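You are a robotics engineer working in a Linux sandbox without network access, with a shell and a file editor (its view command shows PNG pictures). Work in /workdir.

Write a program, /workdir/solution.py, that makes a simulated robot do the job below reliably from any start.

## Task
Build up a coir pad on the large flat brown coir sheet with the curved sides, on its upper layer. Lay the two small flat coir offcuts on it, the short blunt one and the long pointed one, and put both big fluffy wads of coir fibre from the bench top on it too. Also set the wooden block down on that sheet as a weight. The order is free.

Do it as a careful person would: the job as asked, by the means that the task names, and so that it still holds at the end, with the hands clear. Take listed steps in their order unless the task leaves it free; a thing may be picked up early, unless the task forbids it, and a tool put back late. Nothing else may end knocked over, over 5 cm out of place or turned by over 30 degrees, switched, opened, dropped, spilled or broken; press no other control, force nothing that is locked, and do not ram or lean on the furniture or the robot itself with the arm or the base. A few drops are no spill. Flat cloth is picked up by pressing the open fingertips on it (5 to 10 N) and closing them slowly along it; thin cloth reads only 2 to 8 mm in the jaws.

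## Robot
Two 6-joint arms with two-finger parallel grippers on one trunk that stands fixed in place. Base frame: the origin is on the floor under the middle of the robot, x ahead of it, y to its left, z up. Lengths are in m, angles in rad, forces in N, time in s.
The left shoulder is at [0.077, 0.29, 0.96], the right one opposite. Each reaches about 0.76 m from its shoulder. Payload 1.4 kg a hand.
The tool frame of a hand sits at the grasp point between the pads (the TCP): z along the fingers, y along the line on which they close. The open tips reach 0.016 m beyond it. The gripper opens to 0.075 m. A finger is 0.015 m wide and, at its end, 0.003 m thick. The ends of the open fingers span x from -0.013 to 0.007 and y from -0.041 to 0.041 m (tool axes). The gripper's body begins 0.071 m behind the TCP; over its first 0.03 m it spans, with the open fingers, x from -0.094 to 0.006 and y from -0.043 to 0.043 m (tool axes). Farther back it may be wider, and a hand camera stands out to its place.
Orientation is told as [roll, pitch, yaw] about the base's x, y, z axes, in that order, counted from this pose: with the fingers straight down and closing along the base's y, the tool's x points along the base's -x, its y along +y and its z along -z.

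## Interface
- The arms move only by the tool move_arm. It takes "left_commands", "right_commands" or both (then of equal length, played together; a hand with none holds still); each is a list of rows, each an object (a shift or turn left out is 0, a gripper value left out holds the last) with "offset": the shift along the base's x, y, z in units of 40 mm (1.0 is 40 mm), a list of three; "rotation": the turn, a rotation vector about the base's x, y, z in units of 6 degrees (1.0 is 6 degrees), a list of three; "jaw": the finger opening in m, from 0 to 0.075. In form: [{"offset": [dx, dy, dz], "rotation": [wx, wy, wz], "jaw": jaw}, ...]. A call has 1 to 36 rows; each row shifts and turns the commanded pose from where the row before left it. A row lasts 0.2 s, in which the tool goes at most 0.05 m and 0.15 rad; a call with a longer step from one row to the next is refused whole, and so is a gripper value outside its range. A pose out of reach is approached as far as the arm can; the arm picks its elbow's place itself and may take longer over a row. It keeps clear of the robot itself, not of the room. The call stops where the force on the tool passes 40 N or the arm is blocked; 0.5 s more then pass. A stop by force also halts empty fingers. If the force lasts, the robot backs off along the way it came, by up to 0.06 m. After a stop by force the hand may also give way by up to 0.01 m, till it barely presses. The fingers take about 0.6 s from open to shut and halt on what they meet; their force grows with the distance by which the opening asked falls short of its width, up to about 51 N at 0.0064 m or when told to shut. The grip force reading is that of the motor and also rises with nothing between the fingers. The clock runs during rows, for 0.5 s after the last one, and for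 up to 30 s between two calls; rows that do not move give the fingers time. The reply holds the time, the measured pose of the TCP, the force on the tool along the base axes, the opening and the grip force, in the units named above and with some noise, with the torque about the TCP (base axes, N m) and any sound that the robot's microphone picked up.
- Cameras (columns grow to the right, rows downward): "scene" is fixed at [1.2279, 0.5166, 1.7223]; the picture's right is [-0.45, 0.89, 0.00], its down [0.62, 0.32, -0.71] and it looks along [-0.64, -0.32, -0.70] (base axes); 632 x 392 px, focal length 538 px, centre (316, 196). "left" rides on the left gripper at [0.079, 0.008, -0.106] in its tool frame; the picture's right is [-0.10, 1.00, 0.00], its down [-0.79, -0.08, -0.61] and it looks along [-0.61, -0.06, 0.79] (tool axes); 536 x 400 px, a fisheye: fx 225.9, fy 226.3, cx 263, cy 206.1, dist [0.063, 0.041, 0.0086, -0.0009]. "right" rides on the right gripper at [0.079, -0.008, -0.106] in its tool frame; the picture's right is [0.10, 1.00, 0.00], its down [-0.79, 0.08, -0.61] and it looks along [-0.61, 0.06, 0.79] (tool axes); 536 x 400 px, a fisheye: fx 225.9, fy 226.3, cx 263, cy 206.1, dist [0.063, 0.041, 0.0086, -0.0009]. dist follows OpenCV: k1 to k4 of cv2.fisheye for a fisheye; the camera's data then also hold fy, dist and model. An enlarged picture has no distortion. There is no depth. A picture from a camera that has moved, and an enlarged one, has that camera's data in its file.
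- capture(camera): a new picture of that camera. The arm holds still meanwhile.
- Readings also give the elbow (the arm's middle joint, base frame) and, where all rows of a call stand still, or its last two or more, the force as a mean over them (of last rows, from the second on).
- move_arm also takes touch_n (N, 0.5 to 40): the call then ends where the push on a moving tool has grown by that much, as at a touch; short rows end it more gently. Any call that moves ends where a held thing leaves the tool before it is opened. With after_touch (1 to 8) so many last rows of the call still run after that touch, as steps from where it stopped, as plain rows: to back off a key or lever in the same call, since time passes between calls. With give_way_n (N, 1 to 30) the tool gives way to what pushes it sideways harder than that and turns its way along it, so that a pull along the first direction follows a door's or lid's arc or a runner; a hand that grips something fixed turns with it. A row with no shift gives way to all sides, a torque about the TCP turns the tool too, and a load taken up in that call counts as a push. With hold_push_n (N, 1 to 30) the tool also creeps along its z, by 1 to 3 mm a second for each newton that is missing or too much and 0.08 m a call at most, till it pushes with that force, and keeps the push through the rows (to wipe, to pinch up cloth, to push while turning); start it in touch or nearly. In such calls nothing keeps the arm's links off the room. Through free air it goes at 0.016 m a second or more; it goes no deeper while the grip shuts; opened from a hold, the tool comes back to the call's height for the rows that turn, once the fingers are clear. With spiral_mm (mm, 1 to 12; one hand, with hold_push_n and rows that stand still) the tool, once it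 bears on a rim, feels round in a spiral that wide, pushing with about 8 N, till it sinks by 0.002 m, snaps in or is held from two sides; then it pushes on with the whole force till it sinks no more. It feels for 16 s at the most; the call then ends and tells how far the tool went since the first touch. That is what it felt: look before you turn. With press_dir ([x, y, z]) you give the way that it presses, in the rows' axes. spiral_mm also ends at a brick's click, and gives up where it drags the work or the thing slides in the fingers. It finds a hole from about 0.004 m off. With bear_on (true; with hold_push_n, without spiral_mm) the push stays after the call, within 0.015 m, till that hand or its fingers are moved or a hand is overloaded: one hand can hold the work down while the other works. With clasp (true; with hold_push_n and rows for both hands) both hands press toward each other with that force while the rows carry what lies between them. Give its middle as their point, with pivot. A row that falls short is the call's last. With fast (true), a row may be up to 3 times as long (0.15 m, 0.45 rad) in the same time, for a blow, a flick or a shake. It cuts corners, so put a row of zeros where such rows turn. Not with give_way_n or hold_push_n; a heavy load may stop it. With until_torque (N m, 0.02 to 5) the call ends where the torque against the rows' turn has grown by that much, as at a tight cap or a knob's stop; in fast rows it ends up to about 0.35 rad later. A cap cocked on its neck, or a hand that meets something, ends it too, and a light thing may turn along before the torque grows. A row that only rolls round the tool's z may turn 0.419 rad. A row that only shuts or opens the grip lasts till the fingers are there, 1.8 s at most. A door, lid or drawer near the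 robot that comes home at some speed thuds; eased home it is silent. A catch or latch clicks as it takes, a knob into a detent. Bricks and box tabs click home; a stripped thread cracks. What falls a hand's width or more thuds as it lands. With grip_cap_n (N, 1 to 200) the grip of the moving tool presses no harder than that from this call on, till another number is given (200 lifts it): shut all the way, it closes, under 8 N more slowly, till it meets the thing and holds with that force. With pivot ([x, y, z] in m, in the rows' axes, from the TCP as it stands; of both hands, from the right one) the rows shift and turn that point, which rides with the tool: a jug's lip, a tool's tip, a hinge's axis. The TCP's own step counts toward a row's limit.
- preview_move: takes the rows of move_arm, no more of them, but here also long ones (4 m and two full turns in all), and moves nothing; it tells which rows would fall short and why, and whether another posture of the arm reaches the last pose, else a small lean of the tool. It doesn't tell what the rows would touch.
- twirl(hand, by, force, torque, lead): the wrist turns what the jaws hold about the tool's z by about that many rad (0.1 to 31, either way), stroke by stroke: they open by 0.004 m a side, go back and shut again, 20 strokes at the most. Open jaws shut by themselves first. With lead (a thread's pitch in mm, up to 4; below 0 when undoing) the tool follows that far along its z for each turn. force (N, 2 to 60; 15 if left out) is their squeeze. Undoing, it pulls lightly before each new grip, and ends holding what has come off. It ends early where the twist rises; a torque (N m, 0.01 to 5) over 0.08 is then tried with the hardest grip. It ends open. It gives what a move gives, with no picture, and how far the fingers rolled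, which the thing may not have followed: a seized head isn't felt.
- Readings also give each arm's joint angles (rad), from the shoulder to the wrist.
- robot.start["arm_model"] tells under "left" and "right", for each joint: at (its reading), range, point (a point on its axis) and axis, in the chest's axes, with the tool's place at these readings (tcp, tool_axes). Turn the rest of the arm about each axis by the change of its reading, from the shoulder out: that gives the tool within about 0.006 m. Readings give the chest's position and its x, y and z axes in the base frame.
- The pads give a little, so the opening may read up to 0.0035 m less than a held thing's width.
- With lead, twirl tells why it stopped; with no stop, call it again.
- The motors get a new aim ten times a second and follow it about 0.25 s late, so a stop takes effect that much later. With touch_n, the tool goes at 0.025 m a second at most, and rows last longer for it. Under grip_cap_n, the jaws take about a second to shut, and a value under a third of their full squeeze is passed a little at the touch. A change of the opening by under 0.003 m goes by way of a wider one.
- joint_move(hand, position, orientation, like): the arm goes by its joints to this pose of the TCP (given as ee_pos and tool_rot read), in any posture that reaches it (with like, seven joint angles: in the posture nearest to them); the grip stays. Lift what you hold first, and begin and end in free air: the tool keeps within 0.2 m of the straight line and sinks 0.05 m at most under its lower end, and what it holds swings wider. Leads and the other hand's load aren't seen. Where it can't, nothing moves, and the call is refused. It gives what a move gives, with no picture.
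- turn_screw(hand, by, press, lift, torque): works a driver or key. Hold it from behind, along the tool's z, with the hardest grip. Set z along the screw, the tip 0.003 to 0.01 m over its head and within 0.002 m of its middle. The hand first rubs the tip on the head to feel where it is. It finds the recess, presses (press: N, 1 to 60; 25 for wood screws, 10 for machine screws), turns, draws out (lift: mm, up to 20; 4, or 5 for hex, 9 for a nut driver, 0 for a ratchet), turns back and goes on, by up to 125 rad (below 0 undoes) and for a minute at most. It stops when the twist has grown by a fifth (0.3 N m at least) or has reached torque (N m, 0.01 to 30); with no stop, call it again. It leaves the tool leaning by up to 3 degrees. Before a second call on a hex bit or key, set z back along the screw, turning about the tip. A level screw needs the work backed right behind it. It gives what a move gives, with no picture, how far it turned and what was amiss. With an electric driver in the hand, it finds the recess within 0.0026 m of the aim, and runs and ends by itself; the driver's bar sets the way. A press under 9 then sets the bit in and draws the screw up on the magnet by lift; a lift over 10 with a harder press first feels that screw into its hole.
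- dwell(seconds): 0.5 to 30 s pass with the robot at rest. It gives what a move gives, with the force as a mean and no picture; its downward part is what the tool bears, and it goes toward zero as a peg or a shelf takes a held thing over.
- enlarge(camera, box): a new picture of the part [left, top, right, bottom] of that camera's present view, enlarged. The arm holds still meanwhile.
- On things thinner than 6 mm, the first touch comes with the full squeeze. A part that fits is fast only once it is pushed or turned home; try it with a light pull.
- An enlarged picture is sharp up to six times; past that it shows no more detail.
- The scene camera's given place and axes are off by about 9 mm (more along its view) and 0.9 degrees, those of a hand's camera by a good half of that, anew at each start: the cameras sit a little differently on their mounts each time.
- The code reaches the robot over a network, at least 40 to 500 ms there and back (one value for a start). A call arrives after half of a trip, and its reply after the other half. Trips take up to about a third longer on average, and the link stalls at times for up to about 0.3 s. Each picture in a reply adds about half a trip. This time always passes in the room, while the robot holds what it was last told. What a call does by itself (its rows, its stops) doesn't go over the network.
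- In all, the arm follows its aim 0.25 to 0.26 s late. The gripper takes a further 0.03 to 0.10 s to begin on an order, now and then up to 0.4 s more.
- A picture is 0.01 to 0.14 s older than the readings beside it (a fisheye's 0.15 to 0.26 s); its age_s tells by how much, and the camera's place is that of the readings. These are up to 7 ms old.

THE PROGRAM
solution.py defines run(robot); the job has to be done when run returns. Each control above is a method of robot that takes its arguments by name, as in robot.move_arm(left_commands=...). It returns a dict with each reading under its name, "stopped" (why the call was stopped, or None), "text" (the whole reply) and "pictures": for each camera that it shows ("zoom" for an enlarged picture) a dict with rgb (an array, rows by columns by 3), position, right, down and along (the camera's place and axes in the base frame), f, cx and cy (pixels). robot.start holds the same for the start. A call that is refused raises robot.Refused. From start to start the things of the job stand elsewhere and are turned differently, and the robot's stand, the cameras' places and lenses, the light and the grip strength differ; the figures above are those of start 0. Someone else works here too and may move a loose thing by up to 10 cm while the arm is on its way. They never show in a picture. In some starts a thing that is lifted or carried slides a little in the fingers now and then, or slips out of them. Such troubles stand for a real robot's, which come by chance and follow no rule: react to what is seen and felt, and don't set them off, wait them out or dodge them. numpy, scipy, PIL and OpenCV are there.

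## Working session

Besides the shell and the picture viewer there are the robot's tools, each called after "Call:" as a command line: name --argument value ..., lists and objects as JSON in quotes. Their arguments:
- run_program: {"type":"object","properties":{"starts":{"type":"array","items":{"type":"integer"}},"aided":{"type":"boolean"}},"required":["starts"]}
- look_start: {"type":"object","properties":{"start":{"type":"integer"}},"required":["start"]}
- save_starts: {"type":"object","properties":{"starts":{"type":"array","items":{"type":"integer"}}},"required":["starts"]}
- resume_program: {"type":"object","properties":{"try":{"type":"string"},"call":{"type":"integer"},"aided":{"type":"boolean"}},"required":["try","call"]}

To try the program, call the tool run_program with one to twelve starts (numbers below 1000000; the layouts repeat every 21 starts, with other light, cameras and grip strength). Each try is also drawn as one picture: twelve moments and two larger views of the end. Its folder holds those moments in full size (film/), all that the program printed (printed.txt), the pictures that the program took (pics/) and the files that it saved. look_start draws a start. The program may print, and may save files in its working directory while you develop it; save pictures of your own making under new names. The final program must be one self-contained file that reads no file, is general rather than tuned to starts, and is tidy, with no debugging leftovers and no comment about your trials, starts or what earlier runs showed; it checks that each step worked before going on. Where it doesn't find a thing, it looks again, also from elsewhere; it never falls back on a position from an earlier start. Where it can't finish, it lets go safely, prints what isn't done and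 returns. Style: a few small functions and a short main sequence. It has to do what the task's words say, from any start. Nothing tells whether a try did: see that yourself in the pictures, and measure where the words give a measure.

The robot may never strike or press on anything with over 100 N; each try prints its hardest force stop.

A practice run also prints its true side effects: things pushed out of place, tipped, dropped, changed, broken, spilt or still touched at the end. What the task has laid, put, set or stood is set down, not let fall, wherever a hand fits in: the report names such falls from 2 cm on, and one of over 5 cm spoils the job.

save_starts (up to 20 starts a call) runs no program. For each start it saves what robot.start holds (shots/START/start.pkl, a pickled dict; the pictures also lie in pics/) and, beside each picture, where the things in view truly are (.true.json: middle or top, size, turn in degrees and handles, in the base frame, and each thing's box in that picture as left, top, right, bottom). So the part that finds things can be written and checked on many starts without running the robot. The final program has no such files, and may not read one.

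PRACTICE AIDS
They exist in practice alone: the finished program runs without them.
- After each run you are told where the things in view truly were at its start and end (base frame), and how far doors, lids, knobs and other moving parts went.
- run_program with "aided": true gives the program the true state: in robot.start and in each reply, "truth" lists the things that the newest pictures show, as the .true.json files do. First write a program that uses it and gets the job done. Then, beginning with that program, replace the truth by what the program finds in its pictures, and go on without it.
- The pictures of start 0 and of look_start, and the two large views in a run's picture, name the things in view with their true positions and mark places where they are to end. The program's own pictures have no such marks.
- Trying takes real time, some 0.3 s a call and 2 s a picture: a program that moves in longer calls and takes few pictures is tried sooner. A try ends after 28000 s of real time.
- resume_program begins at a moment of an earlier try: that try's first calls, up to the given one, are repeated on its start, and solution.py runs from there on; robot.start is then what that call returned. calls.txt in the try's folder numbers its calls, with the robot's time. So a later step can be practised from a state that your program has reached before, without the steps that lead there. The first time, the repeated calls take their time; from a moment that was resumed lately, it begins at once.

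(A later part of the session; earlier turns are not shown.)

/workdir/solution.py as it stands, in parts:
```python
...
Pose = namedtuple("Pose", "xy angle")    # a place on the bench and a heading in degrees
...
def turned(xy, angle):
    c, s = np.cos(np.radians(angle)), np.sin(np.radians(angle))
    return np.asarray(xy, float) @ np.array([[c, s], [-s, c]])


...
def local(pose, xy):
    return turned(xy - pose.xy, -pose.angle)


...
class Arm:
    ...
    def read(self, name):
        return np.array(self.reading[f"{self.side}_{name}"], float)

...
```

```bash
cd /workdir; python3 - <<'E'
import glob,cv2,numpy as np
import solution as S
# start ply corners in sheet axes (sheet frame: ply middle)
P0=np.array([[0.296,0.035],[0.299,-0.064],[0.632,-0.126],[0.637,0.057]])-[0.465,-0.029]
D={
312:([[0.295,0.03],[0.3,-0.069],[0.635,-0.123],[0.636,0.06]],[[0.336,-0.055],[0.369,-0.052],[0.364,0.014],[0.337,0.017]],[[0.383,-0.052],[0.381,-0.057],[0.528,-0.104],[0.533,-0.075]],[[0.401,-0.009],[0.602,-0.024],[0.502,-0.021]]),
313:([[0.33,-0.037],[0.336,-0.136],[0.671,-0.187],[0.671,-0.003]],[[0.412,-0.062],[0.381,-0.071],[0.39,-0.134],[0.417,-0.137]],[[0.424,-0.151],[0.423,-0.156],[0.57,-0.171],[0.569,-0.141]],[[0.435,-0.093],[0.614,-0.102],[0.526,-0.089]]),
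314:([[0.243,-0.023],[0.247,-0.122],[0.582,-0.177],[0.583,0.007]],[[0.278,-0.109],[0.311,-0.103],[0.3,-0.037],[0.272,-0.037]],[[0.342,-0.103],[0.339,-0.108],[0.48,-0.162],[0.488,-0.133]],[[0.339,-0.054],[0.532,-0.094],[0.436,-0.07]]),
315:([[0.338,-0.014],[0.353,-0.111],[0.691,-0.132],[0.674,0.051]],[[0.381,-0.099],[0.413,-0.091],[0.4,-0.028],[0.373,-0.029]],[[0.453,-0.097],[0.452,-0.102],[0.597,-0.125],[0.599,-0.096]],[[0.442,-0.025],[0.641,-0.046],[0.54,-0.037]]),
316:([[0.294,-0.037],[0.303,-0.136],[0.639,-0.177],[0.633,0.007]],[[0.339,-0.122],[0.371,-0.113],[0.354,-0.047],[0.328,-0.049]],[[0.395,-0.119],[0.392,-0.124],[0.533,-0.172],[0.539,-0.142]],[[0.395,-0.077],[0.591,-0.09],[0.495,-0.077]]),
317:([[0.243,0.024],[0.249,-0.075],[0.584,-0.125],[0.583,0.059]],[[0.283,-0.059],[0.316,-0.054],[0.309,0.012],[0.281,0.014]],[[0.331,-0.061],[0.328,-0.066],[0.473,-0.108],[0.477,-0.078]],[[0.345,-0.009],[0.534,-0.043],[0.44,-0.016]]),
318:([[0.288,-0.024],[0.294,-0.123],[0.628,-0.175],[0.629,0.009]],[[0.332,-0.098],[0.365,-0.095],[0.359,-0.028],[0.332,-0.026]],[[0.371,-0.101],[0.368,-0.105],[0.512,-0.159],[0.52,-0.13]],[[0.398,-0.061],[0.592,-0.085],[0.495,-0.075]]),
319:([[0.246,0.03],[0.25,-0.069],[0.584,-0.127],[0.586,0.057]],[[0.356,-0.074],[0.377,-0.048],[0.319,-0.006],[0.303,-0.027]],[[0.34,-0.062],[0.337,-0.067],[0.482,-0.106],[0.486,-0.076]],[[0.324,-0.01],[0.54,-0.035],[0.436,-0.013]]),
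320:([[0.243,-0.037],[0.252,-0.135],[0.588,-0.176],[0.582,0.008]],[[0.296,-0.122],[0.33,-0.117],[0.32,-0.05],[0.293,-0.05]],[[0.345,-0.138],[0.343,-0.143],[0.492,-0.158],[0.491,-0.128]],[[0.349,-0.081],[0.535,-0.095],[0.437,-0.076]]),
321:([[0.295,0.013],[0.303,-0.085],[0.638,-0.13],[0.634,0.054]],[[0.342,-0.082],[0.374,-0.073],[0.359,-0.013],[0.332,-0.014]],[[0.388,-0.074],[0.385,-0.078],[0.522,-0.132],[0.53,-0.103]],[[0.406,-0.031],[0.594,-0.044],[0.5,-0.035]]),
322:([[0.345,0.012],[0.353,-0.087],[0.689,-0.129],[0.684,0.055]],[[0.38,-0.072],[0.413,-0.069],[0.408,-0.002],[0.381,0.0]],[[0.455,-0.052],[0.452,-0.056],[0.584,-0.115],[0.59,-0.085]],[[0.444,-0.017],[0.638,-0.043],[0.536,-0.017]]),
323:([[0.294,-0.027],[0.301,-0.126],[0.636,-0.176],[0.634,0.008]],[[0.394,-0.068],[0.361,-0.074],[0.369,-0.142],[0.396,-0.145]],[[0.391,-0.132],[0.389,-0.137],[0.537,-0.159],[0.536,-0.129]],[[0.405,-0.085],[0.586,-0.084],[0.494,-0.069]]),
}
for s,(p,b,q,o) in D.items():
    p=np.array(p); a=P0-P0.mean(0); c=p-p.mean(0)
    ang=np.degrees(np.arctan2((a[:,0]*c[:,1]-a[:,1]*c[:,0]).sum(),(a*c).sum()))
    pose=S.Pose(p.mean(0)-S.turned(P0.mean(0),ang),ang)
    m=lambda pts:[round(1000*cv2.pointPolygonTest(S.UPPER_LAYER,S.local(pose,np.array(x)).tolist(),True)) for x in pts]
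    n=lambda c:len(glob.glob(f'runs/064_start{s}/pics/*_{c}.png'))
    print(s,'turn %.1f'%ang,'blunt',m(b),'pointed',m(q),'wads,block',m(o),'pics',n('right'),n('left'),repr(open(f'runs/064_start{s}/printed.txt').read()))
for cam,name in (('left','end064'),('right','off064')):
    ims=[]
    for s in range(312,324):
        f=sorted(glob.glob(f'runs/064_start{s}/pics/*_{cam}.png'))[-1]
        im=cv2.resize(cv2.imread(f)[:210,90:450],None,fx=1.6,fy=1.6); cv2.putText(im,str(s),(10,30),0,1,(0,0,255),2); ims.append(im)
    cv2.imwrite(f'/tmp/v/{name}.png',np.vstack([np.hstack(ims[i:i+3]) for i in range(0,12,3)]))
E
for s in 313 323; do echo "=== $s"; ls runs/064_start$s/pics | grep png | tr '\n' ' '; echo; done
```

```text
312 turn 1.3 blunt [13, 26, 27, 17] pointed [35, 30, 30, 59] wads,block [63, 34, 86] pics 15 20 ''
313 turn 1.9 blunt [40, 40, 4, 19] pointed [12, 8, 28, 58] wads,block [64, 57, 89] pics 18 20 ''
314 turn 1.2 blunt [12, 24, 22, 15] pointed [44, 38, 26, 54] wads,block [51, 51, 81] pics 15 20 ''
315 turn 7.1 blunt [9, 19, 29, 21] pointed [36, 32, 27, 55] wads,block [46, 42, 79] pics 15 20 ''
316 turn 3.6 blunt [11, 28, 21, 15] pointed [38, 32, 20, 50] wads,block [64, 46, 83] pics 15 20 ''
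317 turn 2.1 blunt [15, 27, 23, 14] pointed [31, 25, 29, 59] wads,block [57, 50, 77] pics 15 20 ''
318 turn 1.7 blunt [24, 36, 16, 7] pointed [35, 30, 27, 56] wads,block [64, 37, 88] pics 15 20 ''
319 turn 0.8 blunt [33, 67, 46, 42] pointed [32, 27, 31, 61] wads,block [51, 46, 76] pics 15 20 ''
320 turn 3.7 blunt [10, 31, 29, 21] pointed [23, 18, 32, 62] wads,block [71, 51, 82] pics 15 20 ''
321 turn 3.0 blunt [1, 23, 37, 31] pointed [30, 25, 11, 41] wads,block [73, 43, 90] pics 15 20 ''
322 turn 3.4 blunt [13, 19, 25, 16] pointed [58, 53, 29, 58] wads,block [54, 49, 70] pics 15 20 ''
323 turn 2.1 blunt [62, 52, -1, 14] pointed [21, 16, 29, 59] wads,block [66, 49, 80] pics 18 20 ''
=== 313
000_left.png 000_right.png 000_scene.png 002_scene.png 006_right.png 010_right.png 014_right.png 018_right.png 021_right.png 025_right.png 030_right.png 073_right.png 077_right.png 083_right.png 115_right.png 118_right.png 123_right.png 163_right.png 167_right.png 170_right.png 173_right.png 178_left.png 182_left.png 186_left.png 189_left.png 192_left.png 195_left.png 199_left.png 203_left.png 227_left.png 231_left.png 234_left.png 238_left.png 259_left.png 262_left.png 266_left.png 269_left.png 277_left.png 296_left.png 299_left.png 
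=== 323
000_left.png 000_right.png 000_scene.png 002_scene.png 005_right.png 010_right.png 014_right.png 017_right.png 020_right.png 024_right.png 028_right.png 068_right.png 071_right.png 076_right.png 107_right.png 110_right.png 115_right.png 152_right.png 155_right.png 158_right.png 161_right.png 166_left.png 170_left.png 174_left.png 177_left.png 180_left.png 183_left.png 187_left.png 190_left.png 213_left.png 216_left.png 219_left.png 222_left.png 245_left.png 248_left.png 251_left.png 254_left.png 261_left.png 279_left.png 282_left.png 
```

View /tmp/v/end064.png

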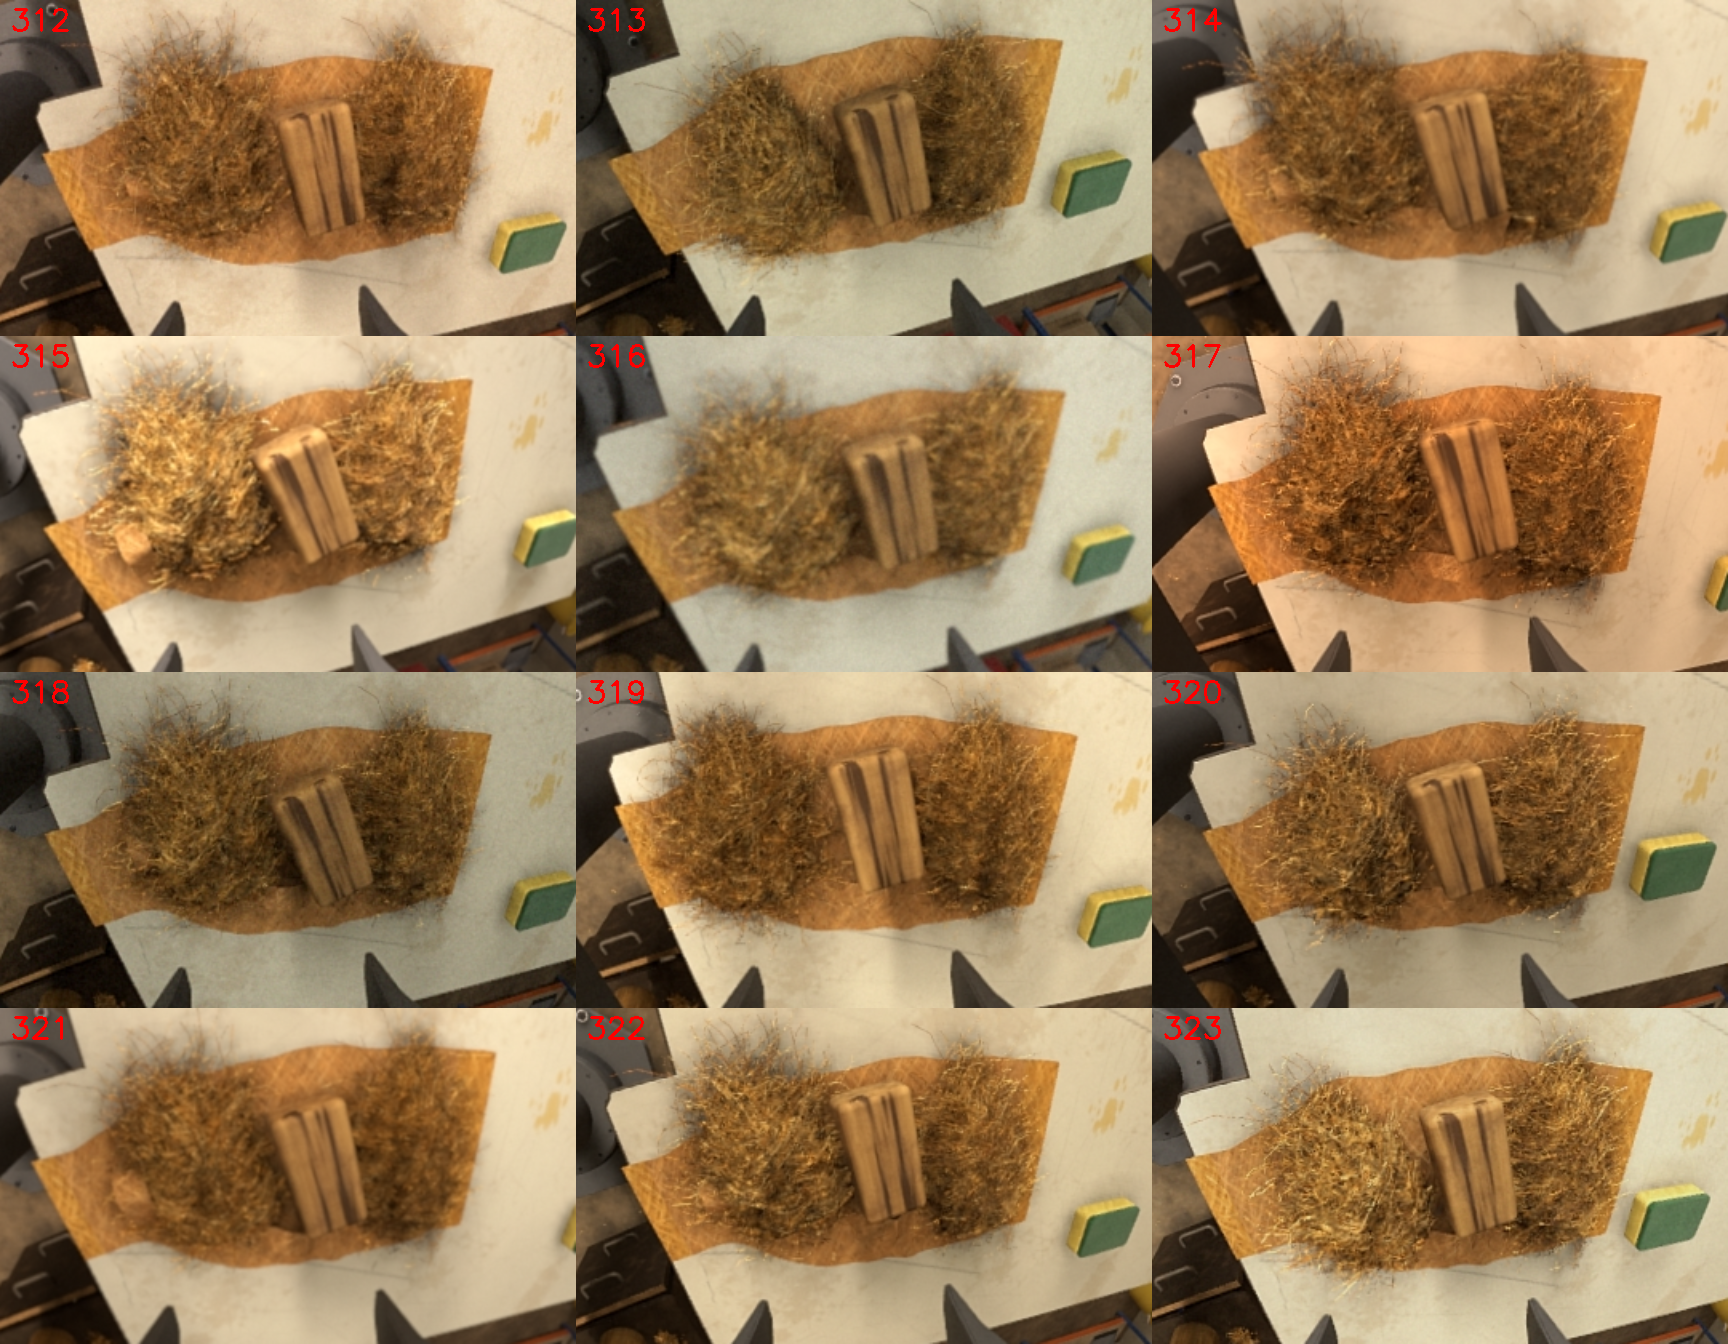

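View /tmp/v/off064.png

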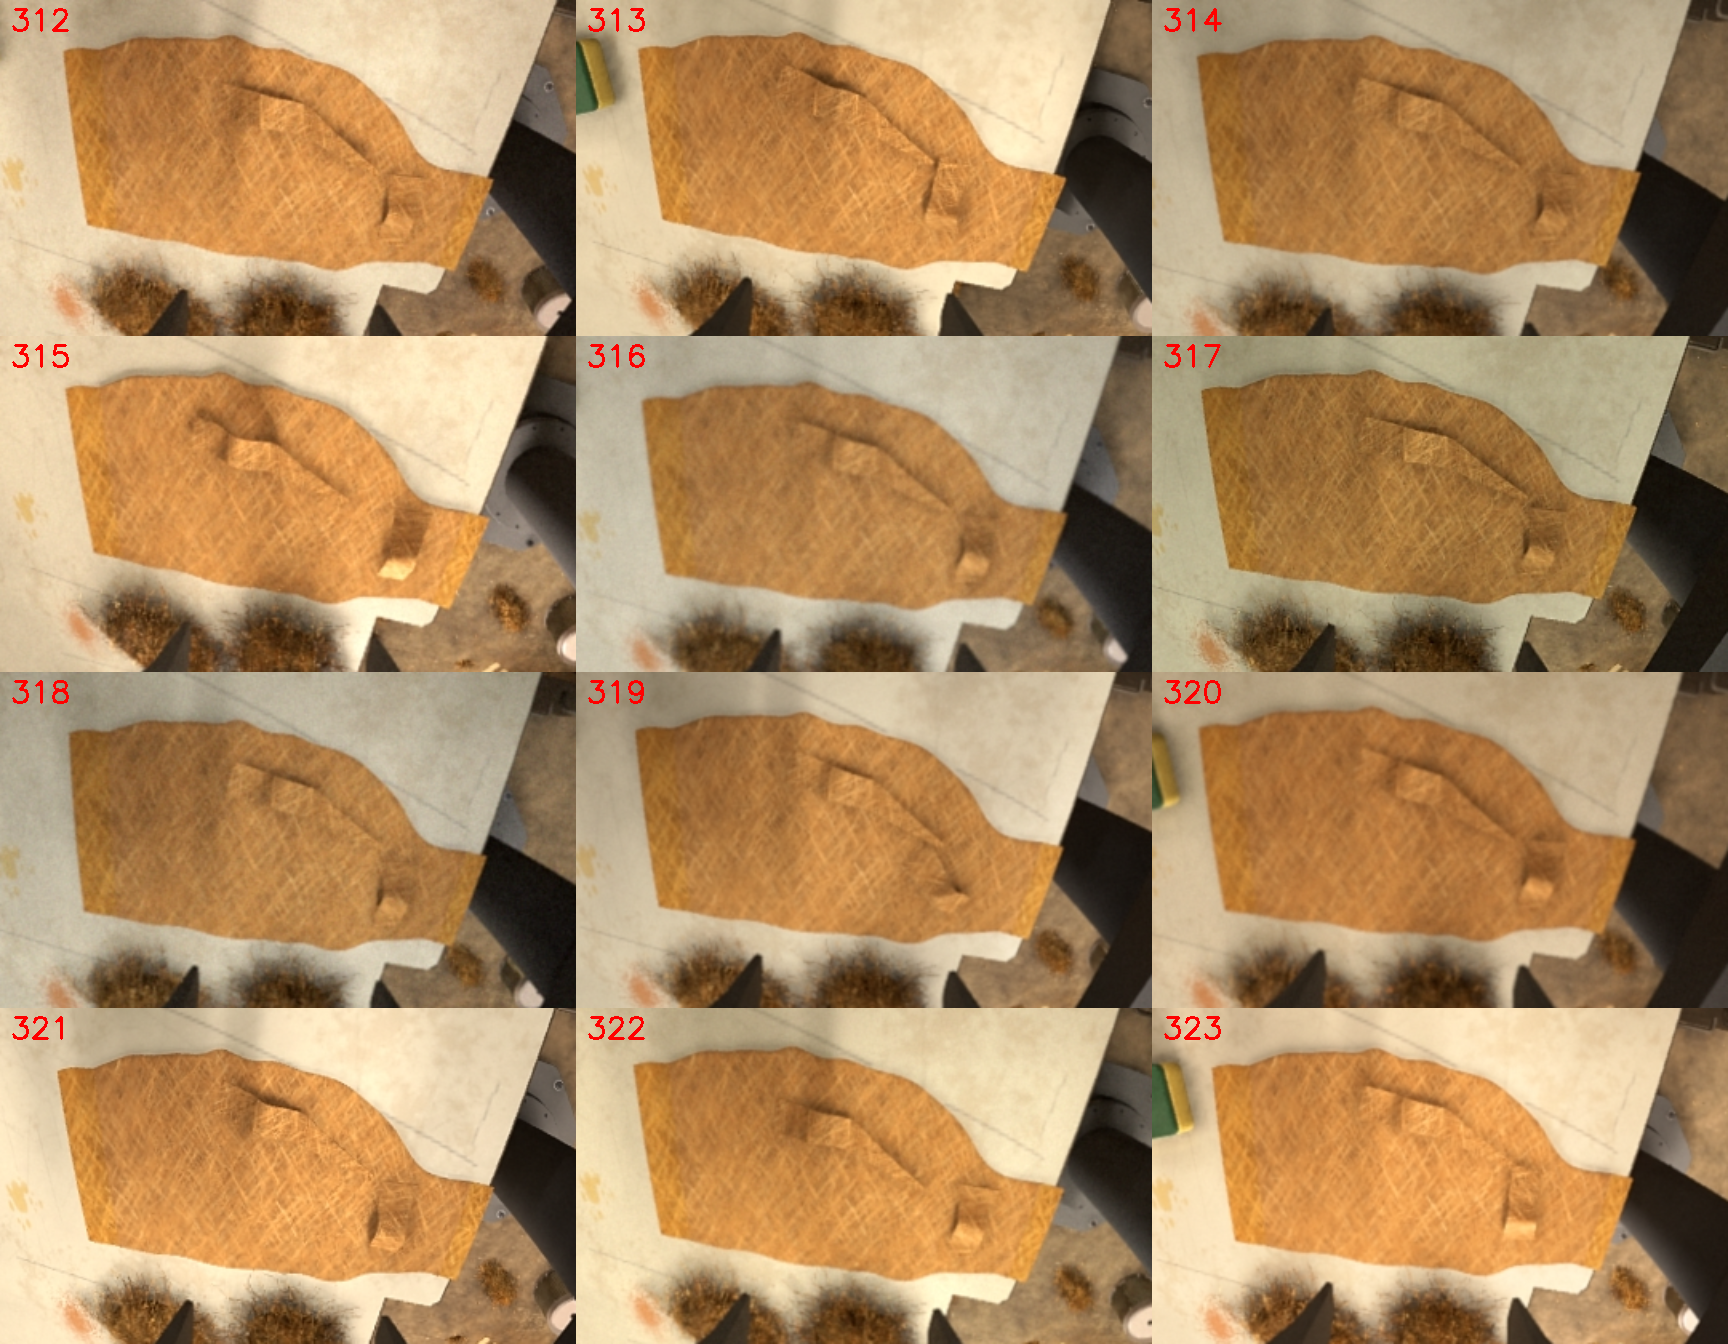

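```bash
cd /workdir; python3 - <<'E'
import glob,cv2,numpy as np,os
L=[os.path.basename(f)[:-4] for f in sorted(glob.glob('runs/064_start315/pics/*_left.png'))]
print(L)
rows=[]
for s,ns in ((313,['077_right','083_right','115_right','118_right']),(323,['071_right','076_right','107_right','110_right']),(315,[L[5],L[9],L[13],L[-1]])):
    r=[]
    for n in ns:
        im=cv2.imread(f'runs/064_start{s}/pics/{n}.png')[:300]; cv2.putText(im,f'{s} {n}',(10,290),0,.8,(0,0,255),2); r.append(im)
    rows.append(np.hstack(r))
cv2.imwrite('/tmp/v/retry064.png',np.vstack(rows))
E
rm -rf __pycache__; cmp solution.py runs/064_start323/solution.py && echo "solution.py is the tested file"; grep -nE "truth|open\(|pickle|imwrite|imread" solution.py
```

```text
['000_left', '147_left', '151_left', '154_left', '158_left', '161_left', '164_left', '168_left', '171_left', '195_left', '198_left', '201_left', '204_left', '225_left', '228_left', '231_left', '234_left', '240_left', '258_left', '261_left']
solution.py is the tested file
```

View /tmp/v/retry064.png

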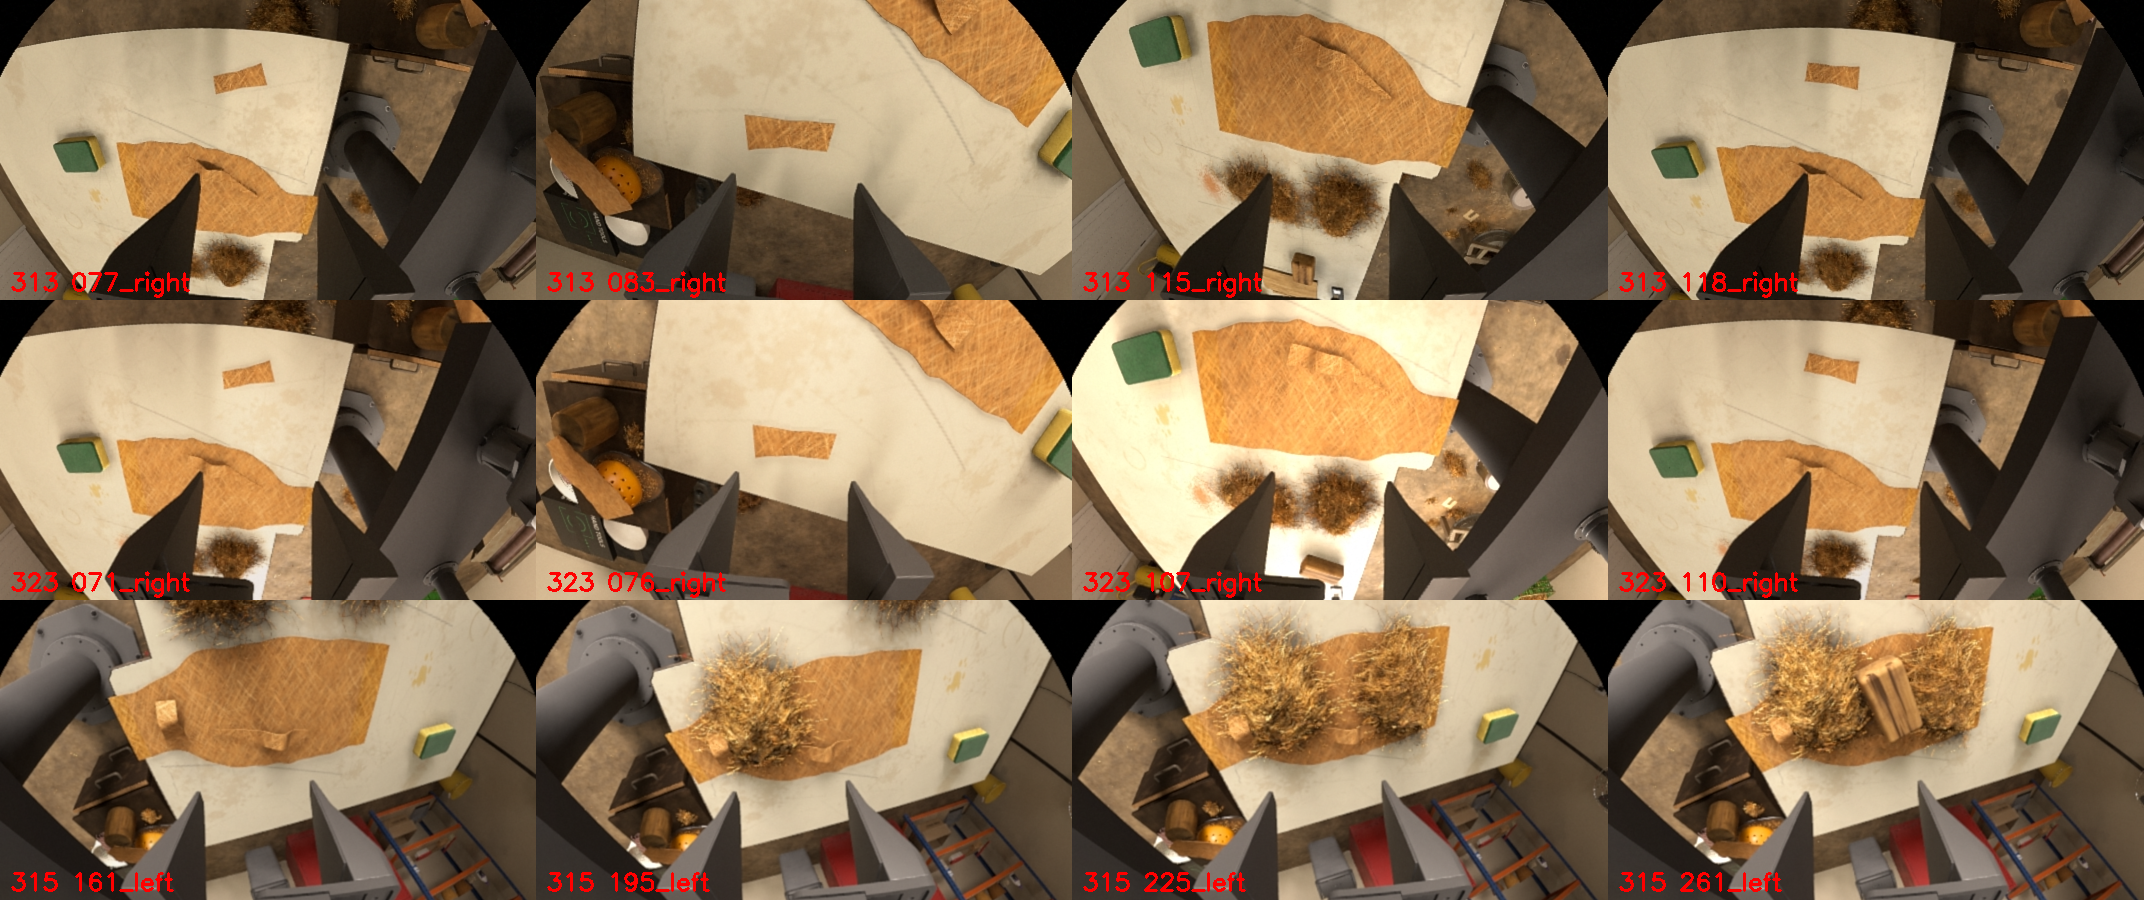

